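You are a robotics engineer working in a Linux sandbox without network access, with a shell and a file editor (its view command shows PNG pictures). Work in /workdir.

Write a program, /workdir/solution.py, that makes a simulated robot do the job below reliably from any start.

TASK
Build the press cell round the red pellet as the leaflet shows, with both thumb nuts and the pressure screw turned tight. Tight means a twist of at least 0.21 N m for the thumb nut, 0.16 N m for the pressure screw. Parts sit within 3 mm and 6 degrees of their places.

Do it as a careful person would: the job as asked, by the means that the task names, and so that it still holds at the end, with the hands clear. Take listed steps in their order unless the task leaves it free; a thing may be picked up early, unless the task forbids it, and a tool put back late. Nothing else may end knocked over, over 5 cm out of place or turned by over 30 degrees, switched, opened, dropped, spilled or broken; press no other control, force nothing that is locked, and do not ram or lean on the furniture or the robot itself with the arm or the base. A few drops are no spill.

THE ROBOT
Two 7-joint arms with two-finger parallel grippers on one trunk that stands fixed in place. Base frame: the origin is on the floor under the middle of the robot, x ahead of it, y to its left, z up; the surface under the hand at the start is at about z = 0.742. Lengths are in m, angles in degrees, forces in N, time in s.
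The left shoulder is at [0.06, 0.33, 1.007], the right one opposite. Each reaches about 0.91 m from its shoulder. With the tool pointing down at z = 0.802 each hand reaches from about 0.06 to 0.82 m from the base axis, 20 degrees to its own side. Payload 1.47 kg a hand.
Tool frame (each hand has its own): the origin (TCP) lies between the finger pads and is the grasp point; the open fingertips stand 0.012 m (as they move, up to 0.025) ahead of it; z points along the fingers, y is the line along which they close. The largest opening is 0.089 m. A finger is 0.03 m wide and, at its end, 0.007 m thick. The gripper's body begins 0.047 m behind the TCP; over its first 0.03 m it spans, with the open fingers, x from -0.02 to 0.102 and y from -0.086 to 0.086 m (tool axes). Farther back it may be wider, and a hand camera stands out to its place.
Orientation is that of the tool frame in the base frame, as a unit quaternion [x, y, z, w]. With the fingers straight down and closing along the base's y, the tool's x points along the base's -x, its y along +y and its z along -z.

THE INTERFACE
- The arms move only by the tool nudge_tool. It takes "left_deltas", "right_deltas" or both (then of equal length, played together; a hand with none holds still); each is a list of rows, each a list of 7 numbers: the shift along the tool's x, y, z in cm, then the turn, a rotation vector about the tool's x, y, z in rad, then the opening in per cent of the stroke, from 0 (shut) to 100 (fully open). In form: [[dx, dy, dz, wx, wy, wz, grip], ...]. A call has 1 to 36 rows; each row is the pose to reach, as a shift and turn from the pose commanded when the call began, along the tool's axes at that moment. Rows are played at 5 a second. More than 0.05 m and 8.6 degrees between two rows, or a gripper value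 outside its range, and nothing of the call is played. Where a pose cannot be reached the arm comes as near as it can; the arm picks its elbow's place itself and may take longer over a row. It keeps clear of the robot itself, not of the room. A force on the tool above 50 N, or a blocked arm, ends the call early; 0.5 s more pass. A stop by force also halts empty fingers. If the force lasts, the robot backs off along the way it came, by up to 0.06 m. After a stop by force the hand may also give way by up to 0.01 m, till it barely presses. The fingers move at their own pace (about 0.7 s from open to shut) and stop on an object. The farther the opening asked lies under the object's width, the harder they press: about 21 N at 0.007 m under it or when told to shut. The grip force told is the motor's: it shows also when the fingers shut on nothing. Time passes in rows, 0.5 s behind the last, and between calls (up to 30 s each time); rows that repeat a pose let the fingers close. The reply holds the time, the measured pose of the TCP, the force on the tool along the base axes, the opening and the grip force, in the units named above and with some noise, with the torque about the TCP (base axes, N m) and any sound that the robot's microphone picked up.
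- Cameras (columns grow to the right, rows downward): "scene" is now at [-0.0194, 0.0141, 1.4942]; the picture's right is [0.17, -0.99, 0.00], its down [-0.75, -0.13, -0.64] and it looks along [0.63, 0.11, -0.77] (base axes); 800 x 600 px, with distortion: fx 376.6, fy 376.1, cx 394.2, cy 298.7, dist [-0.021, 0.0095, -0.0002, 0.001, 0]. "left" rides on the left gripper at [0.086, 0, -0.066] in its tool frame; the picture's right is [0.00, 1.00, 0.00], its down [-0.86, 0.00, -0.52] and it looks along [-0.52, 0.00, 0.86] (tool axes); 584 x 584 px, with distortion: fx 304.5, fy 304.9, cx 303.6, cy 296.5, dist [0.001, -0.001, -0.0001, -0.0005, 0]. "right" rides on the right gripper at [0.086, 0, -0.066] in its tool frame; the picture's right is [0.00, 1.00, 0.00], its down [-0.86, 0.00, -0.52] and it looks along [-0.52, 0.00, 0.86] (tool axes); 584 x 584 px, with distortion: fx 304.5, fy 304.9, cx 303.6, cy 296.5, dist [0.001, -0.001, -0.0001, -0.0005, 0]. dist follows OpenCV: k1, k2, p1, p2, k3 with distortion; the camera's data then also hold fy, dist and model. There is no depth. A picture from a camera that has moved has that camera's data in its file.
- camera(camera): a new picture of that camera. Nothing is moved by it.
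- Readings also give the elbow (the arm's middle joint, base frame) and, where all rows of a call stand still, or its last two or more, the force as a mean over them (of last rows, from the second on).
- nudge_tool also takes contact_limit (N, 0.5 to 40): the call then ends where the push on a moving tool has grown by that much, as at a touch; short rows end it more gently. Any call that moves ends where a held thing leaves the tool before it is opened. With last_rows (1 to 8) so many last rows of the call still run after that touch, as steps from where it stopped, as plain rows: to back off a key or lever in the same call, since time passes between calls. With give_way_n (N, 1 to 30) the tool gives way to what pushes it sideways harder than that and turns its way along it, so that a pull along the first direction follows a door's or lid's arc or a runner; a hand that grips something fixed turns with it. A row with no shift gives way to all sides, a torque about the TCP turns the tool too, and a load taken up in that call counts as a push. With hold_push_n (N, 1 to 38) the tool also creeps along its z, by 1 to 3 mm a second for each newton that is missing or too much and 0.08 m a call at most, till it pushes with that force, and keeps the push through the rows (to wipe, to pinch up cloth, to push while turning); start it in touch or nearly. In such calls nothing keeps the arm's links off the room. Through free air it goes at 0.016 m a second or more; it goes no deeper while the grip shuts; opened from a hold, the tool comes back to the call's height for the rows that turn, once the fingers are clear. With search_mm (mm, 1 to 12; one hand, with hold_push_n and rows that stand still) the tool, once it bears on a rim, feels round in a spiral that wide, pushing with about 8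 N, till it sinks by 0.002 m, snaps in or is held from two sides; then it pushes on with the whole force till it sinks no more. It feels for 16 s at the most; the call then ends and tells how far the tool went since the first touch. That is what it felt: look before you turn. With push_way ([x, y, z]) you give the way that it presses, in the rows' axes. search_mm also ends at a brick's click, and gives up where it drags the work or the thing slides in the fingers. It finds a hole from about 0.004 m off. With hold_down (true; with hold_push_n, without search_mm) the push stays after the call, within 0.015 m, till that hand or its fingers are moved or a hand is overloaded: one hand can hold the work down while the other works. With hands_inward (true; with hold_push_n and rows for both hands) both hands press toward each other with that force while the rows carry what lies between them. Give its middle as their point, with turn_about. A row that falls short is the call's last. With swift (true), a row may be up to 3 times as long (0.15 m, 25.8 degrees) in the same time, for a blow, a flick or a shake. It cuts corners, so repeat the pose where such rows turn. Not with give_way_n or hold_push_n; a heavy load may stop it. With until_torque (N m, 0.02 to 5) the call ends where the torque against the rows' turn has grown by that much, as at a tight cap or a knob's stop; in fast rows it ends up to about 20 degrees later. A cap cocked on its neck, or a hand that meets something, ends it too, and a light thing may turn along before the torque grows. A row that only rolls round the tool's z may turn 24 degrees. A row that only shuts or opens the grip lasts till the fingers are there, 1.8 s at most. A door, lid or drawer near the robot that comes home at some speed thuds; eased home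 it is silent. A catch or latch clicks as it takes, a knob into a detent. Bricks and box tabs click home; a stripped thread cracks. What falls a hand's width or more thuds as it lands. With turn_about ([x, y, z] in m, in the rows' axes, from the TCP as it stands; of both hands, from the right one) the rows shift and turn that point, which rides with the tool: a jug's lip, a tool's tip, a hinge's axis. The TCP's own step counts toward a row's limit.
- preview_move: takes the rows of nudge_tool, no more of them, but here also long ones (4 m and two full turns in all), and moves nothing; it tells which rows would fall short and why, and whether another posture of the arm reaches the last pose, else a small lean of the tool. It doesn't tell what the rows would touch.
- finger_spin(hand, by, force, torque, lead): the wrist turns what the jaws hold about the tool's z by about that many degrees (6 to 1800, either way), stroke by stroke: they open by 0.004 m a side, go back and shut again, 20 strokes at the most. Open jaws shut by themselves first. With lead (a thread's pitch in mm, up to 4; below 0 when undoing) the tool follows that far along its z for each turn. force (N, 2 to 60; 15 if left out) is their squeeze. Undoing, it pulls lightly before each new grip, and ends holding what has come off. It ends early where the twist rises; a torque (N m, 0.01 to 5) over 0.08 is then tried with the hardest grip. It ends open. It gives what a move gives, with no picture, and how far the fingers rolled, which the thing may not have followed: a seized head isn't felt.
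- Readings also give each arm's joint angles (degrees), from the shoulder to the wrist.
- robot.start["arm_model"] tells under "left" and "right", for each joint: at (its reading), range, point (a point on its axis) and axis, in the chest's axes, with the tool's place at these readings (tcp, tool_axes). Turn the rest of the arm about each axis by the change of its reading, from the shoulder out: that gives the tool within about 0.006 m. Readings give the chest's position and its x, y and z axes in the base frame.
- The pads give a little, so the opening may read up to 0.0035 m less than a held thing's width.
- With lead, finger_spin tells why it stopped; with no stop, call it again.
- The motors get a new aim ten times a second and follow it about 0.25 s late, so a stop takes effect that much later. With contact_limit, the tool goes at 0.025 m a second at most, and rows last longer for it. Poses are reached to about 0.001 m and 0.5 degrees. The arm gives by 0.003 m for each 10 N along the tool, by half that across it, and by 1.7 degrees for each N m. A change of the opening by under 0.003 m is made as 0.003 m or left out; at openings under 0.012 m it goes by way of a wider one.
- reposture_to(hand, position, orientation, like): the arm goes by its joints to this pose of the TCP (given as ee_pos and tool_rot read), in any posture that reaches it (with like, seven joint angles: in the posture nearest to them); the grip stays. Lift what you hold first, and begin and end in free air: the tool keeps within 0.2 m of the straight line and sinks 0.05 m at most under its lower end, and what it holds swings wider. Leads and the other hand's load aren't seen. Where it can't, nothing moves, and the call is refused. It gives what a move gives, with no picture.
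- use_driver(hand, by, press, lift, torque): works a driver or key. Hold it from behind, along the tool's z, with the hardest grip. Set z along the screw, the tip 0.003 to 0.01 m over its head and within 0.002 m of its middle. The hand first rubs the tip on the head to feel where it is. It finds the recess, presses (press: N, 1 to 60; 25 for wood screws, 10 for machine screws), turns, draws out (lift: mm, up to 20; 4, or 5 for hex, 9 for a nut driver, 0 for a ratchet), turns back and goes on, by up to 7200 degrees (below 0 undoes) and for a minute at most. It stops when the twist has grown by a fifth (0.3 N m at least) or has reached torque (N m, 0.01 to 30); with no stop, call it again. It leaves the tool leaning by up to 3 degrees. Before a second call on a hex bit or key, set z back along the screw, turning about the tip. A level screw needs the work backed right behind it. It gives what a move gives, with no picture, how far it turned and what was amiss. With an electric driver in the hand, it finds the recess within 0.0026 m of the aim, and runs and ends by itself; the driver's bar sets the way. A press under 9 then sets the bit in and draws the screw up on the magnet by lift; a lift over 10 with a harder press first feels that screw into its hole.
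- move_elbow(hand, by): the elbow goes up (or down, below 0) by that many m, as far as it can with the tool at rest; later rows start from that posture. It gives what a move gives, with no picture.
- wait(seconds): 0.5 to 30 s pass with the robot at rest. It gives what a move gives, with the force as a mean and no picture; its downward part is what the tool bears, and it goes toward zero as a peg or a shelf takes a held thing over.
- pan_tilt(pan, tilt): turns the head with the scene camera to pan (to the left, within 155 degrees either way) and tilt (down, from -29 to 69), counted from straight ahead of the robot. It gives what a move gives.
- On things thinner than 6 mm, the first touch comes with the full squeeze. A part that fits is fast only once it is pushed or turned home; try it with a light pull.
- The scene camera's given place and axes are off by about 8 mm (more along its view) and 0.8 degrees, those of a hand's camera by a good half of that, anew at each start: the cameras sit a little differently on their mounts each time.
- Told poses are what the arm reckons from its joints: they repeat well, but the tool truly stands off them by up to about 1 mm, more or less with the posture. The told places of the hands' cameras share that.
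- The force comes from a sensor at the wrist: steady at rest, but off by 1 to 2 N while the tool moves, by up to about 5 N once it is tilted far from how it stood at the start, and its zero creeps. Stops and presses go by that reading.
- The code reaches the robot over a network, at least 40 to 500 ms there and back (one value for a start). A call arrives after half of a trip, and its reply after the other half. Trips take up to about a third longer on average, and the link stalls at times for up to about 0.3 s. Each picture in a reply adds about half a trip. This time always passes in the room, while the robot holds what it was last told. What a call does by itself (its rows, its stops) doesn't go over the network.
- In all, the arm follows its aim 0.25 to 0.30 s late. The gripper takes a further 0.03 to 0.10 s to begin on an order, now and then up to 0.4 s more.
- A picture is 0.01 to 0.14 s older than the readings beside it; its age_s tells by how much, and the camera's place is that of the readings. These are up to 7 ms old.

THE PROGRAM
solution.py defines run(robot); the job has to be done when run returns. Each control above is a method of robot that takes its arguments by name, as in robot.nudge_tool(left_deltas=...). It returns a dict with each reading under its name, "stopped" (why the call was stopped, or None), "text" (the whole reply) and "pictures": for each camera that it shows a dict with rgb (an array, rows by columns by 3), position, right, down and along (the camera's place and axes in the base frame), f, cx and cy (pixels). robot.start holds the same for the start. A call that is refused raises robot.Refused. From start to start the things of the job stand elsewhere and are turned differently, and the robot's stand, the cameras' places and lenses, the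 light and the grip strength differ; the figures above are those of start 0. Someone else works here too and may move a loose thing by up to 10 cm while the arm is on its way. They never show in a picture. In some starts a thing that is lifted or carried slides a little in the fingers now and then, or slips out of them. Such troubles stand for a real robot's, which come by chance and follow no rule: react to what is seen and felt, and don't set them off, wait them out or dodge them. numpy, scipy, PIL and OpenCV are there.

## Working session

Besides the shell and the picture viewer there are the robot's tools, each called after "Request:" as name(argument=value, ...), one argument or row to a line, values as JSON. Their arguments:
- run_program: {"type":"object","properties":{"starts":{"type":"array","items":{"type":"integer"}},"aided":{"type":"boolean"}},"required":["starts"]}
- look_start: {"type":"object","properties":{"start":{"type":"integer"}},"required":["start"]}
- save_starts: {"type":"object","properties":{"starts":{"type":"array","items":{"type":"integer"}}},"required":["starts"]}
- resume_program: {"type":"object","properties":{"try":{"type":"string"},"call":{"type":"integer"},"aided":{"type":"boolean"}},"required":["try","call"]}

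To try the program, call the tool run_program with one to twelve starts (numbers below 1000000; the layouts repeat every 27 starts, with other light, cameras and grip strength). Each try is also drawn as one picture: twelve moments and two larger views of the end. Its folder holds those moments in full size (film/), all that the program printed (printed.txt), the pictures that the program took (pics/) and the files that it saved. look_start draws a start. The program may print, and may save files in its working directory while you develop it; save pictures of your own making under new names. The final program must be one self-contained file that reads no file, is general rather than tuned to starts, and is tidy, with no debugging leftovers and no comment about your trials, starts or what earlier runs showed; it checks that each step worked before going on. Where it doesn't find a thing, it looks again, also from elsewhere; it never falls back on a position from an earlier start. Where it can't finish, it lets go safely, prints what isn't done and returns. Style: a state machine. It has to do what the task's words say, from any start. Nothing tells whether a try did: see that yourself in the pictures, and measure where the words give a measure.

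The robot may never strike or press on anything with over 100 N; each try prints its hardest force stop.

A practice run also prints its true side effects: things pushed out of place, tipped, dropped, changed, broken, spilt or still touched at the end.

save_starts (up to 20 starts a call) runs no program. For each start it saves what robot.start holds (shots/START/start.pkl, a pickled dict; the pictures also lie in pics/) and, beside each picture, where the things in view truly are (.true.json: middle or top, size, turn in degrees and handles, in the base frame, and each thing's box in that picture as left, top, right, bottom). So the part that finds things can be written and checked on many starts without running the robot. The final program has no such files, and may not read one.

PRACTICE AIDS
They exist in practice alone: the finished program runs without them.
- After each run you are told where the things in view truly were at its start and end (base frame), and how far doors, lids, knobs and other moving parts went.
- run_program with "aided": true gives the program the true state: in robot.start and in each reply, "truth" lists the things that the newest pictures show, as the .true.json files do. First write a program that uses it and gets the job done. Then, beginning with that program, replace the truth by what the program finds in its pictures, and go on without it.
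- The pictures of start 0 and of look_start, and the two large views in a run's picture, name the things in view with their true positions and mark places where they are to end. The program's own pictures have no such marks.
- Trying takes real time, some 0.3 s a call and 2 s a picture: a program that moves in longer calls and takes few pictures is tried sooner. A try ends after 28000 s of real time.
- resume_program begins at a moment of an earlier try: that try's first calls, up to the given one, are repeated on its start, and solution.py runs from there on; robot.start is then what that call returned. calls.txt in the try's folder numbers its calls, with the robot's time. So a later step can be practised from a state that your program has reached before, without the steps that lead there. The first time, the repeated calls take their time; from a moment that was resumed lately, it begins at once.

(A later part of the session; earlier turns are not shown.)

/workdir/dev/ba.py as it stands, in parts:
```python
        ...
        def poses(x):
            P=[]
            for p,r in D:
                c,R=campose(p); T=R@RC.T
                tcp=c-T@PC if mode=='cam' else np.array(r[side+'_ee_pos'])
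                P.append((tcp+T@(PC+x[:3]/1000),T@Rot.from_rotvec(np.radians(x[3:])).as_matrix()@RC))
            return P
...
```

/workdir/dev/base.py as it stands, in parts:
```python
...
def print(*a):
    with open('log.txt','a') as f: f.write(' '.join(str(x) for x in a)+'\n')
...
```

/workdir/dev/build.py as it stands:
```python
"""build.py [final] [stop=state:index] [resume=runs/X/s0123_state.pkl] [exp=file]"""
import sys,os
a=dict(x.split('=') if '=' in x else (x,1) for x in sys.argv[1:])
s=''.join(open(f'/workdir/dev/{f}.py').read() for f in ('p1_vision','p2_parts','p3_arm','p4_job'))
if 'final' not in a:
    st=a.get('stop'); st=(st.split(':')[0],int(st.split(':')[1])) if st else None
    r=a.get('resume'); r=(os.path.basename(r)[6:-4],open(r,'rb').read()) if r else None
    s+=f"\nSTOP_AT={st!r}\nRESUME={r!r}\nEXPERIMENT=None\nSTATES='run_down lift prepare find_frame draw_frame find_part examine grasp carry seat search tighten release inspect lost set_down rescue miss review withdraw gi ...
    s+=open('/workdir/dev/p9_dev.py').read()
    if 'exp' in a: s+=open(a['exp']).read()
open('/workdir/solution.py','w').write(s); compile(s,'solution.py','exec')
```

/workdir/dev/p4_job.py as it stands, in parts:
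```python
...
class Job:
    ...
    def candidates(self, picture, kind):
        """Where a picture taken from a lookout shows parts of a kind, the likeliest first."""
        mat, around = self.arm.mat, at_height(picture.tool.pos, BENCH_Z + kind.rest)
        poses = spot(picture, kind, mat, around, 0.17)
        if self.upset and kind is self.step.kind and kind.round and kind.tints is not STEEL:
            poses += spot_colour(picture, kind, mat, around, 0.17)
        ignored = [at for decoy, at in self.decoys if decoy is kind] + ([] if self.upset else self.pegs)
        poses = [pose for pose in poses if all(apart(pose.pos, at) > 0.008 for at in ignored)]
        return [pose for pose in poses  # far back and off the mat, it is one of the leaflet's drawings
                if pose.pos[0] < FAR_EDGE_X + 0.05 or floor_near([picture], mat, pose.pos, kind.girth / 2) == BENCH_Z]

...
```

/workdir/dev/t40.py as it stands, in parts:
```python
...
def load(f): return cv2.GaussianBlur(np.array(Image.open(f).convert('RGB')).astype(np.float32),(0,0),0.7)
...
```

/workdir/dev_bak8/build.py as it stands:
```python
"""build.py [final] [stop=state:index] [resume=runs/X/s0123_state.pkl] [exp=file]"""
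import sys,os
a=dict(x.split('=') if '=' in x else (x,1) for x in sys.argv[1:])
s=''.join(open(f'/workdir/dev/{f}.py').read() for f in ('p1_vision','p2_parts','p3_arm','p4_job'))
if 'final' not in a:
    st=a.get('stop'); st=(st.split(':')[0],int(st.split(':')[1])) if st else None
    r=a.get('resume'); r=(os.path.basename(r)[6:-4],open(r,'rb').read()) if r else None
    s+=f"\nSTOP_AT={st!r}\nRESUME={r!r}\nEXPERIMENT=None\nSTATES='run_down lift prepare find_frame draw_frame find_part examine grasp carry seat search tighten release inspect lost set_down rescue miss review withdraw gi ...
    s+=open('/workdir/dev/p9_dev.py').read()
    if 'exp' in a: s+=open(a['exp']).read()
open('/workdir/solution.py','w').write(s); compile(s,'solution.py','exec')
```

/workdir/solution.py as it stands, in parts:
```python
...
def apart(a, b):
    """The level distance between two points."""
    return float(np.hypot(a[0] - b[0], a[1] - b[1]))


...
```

View /tmp/m.png

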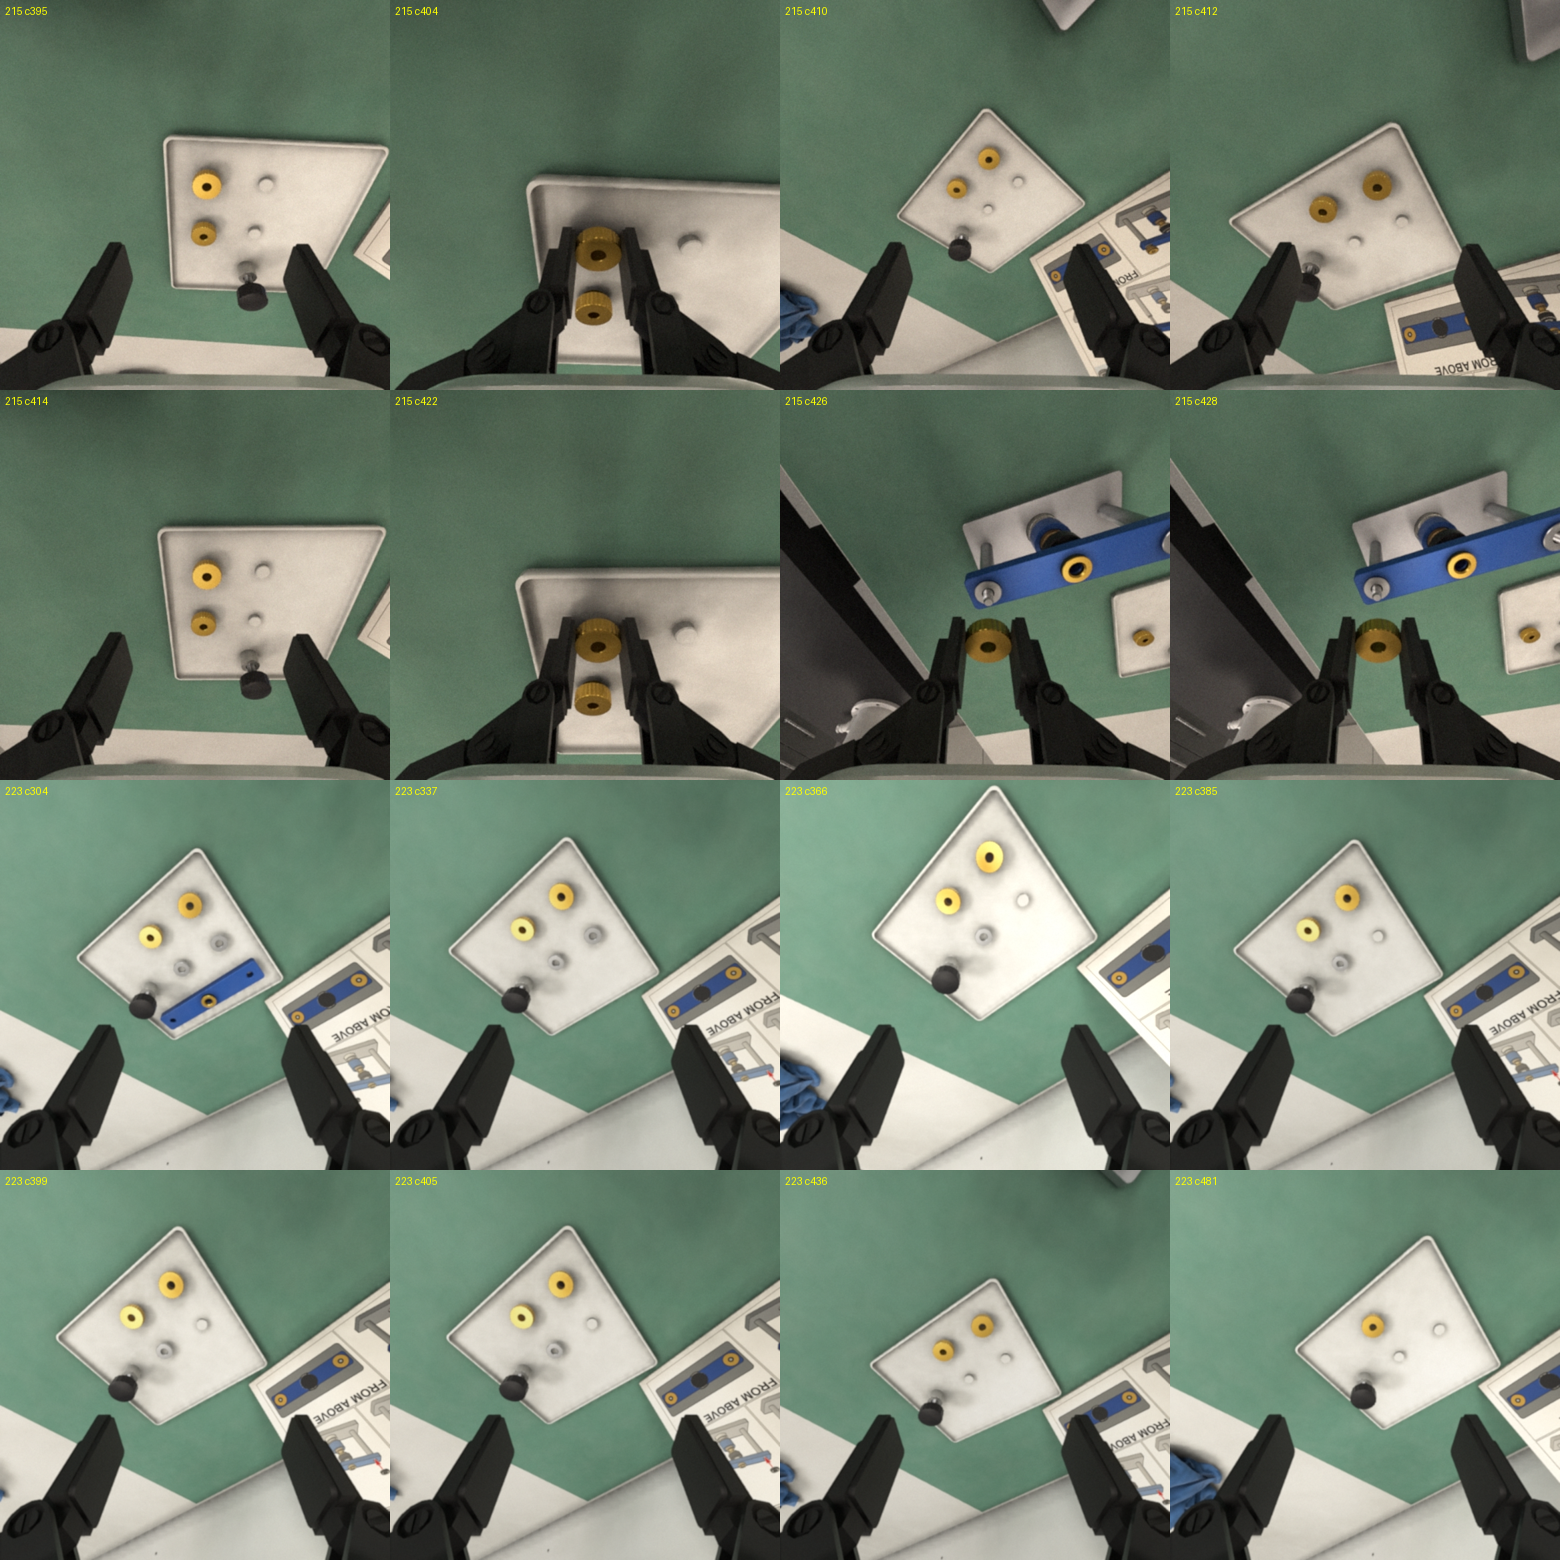

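```bash
cd /workdir && sed -n '366,417p' runs/054_start223/calls.txt | awk '{printf "%s:%s:%s ", $1,$2,substr($4,1,3)}'; echo; python3 - <<'E'
from PIL import Image, ImageDraw
import glob,os,json,re
def pics(s):
    fs=sorted(glob.glob(f'runs/054_start{s}/pics/*.png'),key=lambda f:int(os.path.basename(f).split('_')[0]))[3:]
    cams=[int(l.split()[0]) for l in open(f'runs/054_start{s}/calls.txt') if 'camera' in l]
    return list(zip(cams,fs))
P=[p for p in pics(223) if 366<=p[0]<=416]
im=Image.new('RGB',(390*4,390*4))
for i,(c,f) in enumerate(P[:16]):
    j=json.load(open(f[:-4]+'.json')); import numpy as np
    R=np.array([j['right'],j['down'],j['along']]); from scipy.spatial.transform import Rotation as Ro
    M=Ro.from_euler('y',-31.15,degrees=True).as_matrix()@Ro.from_euler('z',90,degrees=True).as_matrix()
    T=R.T@M.T; tcp=np.array(j['position'])-T@[0.086,0,-0.066]; print(c,np.round(tcp*1000))
    t=Image.open(f).resize((390,390)); ImageDraw.Draw(t).text((5,5),f'c{c}',fill='yellow'); im.paste(t,(390*(i%4),390*(i//4)))
im.save('/tmp/m.png')
E
```

```text
366:727.0:cam 367:735.9:nud 368:737.0:nud 369:738.5:nud 370:738.9:cam 371:742.1:nud 372:742.5:cam 373:749.6:nud 374:753.2:nud 375:754.2:nud 376:755.5:nud 377:756.8:nud 378:761.2:nud 379:762.9:nud 380:764.6:nud 381:765.9:nud 382:767.4:nud 383:775.5:nud 384:776.6:nud 385:777.0:cam 386:785.9:nud 387:786.3:cam 388:789.5:nud 389:789.9:cam 390:794.9:nud 391:798.4:nud 392:799.5:nud 393:803.9:nud 394:805.5:nud 395:807.3:nud 396:808.6:nud 397:810.1:nud 398:816.0:nud 399:816.3:cam 400:819.1:nud 401:819.5:cam 402:822.8:nud 403:823.1:cam 404:827.5:nud 405:827.8:cam 406:830.6:nud 407:832.1:nud 408:832.5:cam 409:835.7:nud 410:836.1:cam 411:843.7:nud 412:844.8:nud 413:847.7:nud 414:848.8:nud 415:850.5:nud 416:850.8:cam 417:852.7:nud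 
366 [ 640. -233.  936.]
370 [ 649. -173.  862.]
372 [ 649. -172.  861.]
385 [ 649. -173.  937.]
387 [ 654. -171.  861.]
389 [ 653. -169.  862.]
399 [ 655. -171.  937.]
401 [ 653. -171.  861.]
403 [ 653. -171.  862.]
405 [ 654. -171.  937.]
408 [ 644. -232.  861.]
410 [ 644. -231.  861.]
416 [ 644. -232.  775.]
```

View /tmp/m.png

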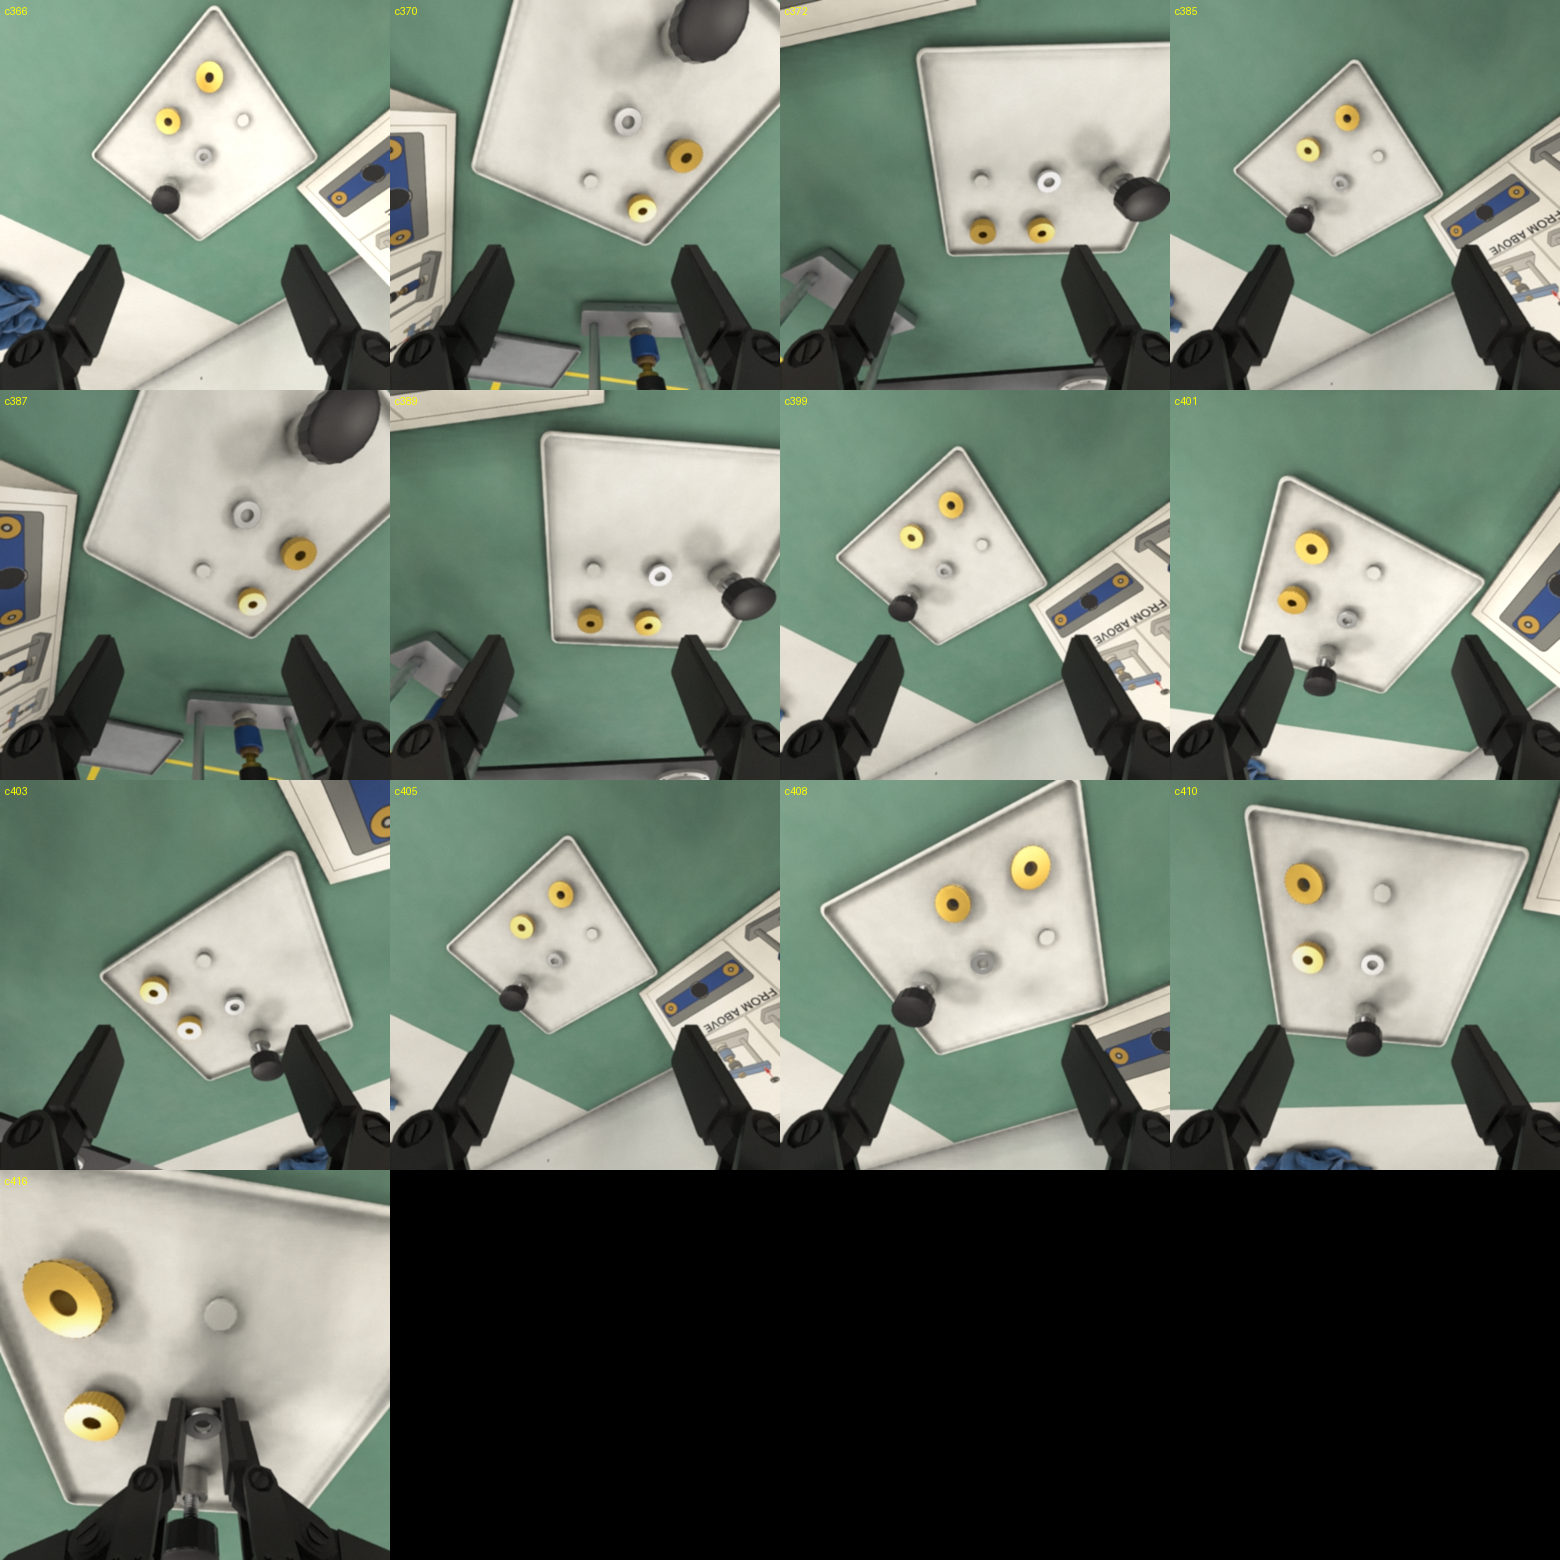

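```bash
cd /workdir && cp solution.py dev/final_v3.py && python3 - <<'E'
p='dev/p4_job.py'; s=open(p).read()
old="""        poses = [pose for pose in poses if all(apart(pose.pos, at) > 0.008 for at in ignored)]
"""
assert s.count(old)==1
s=s.replace(old,old+"""        poses.sort(key=lambda pose: any(apart(pose.pos, at) < 0.008 for at in self.pegs))  # likely an empty peg
""")
open(p,'w').write(s)
E
python3 dev/build.py final && diff dev/final_v3.py solution.py; awk 'length>119' solution.py | wc -l; md5sum solution.py
```

```text
1201a1202
>         poses.sort(key=lambda pose: any(apart(pose.pos, at) < 0.008 for at in self.pegs))  # likely an empty peg
0
9ffd6758893832b699f28b39e781c60b  solution.py
```

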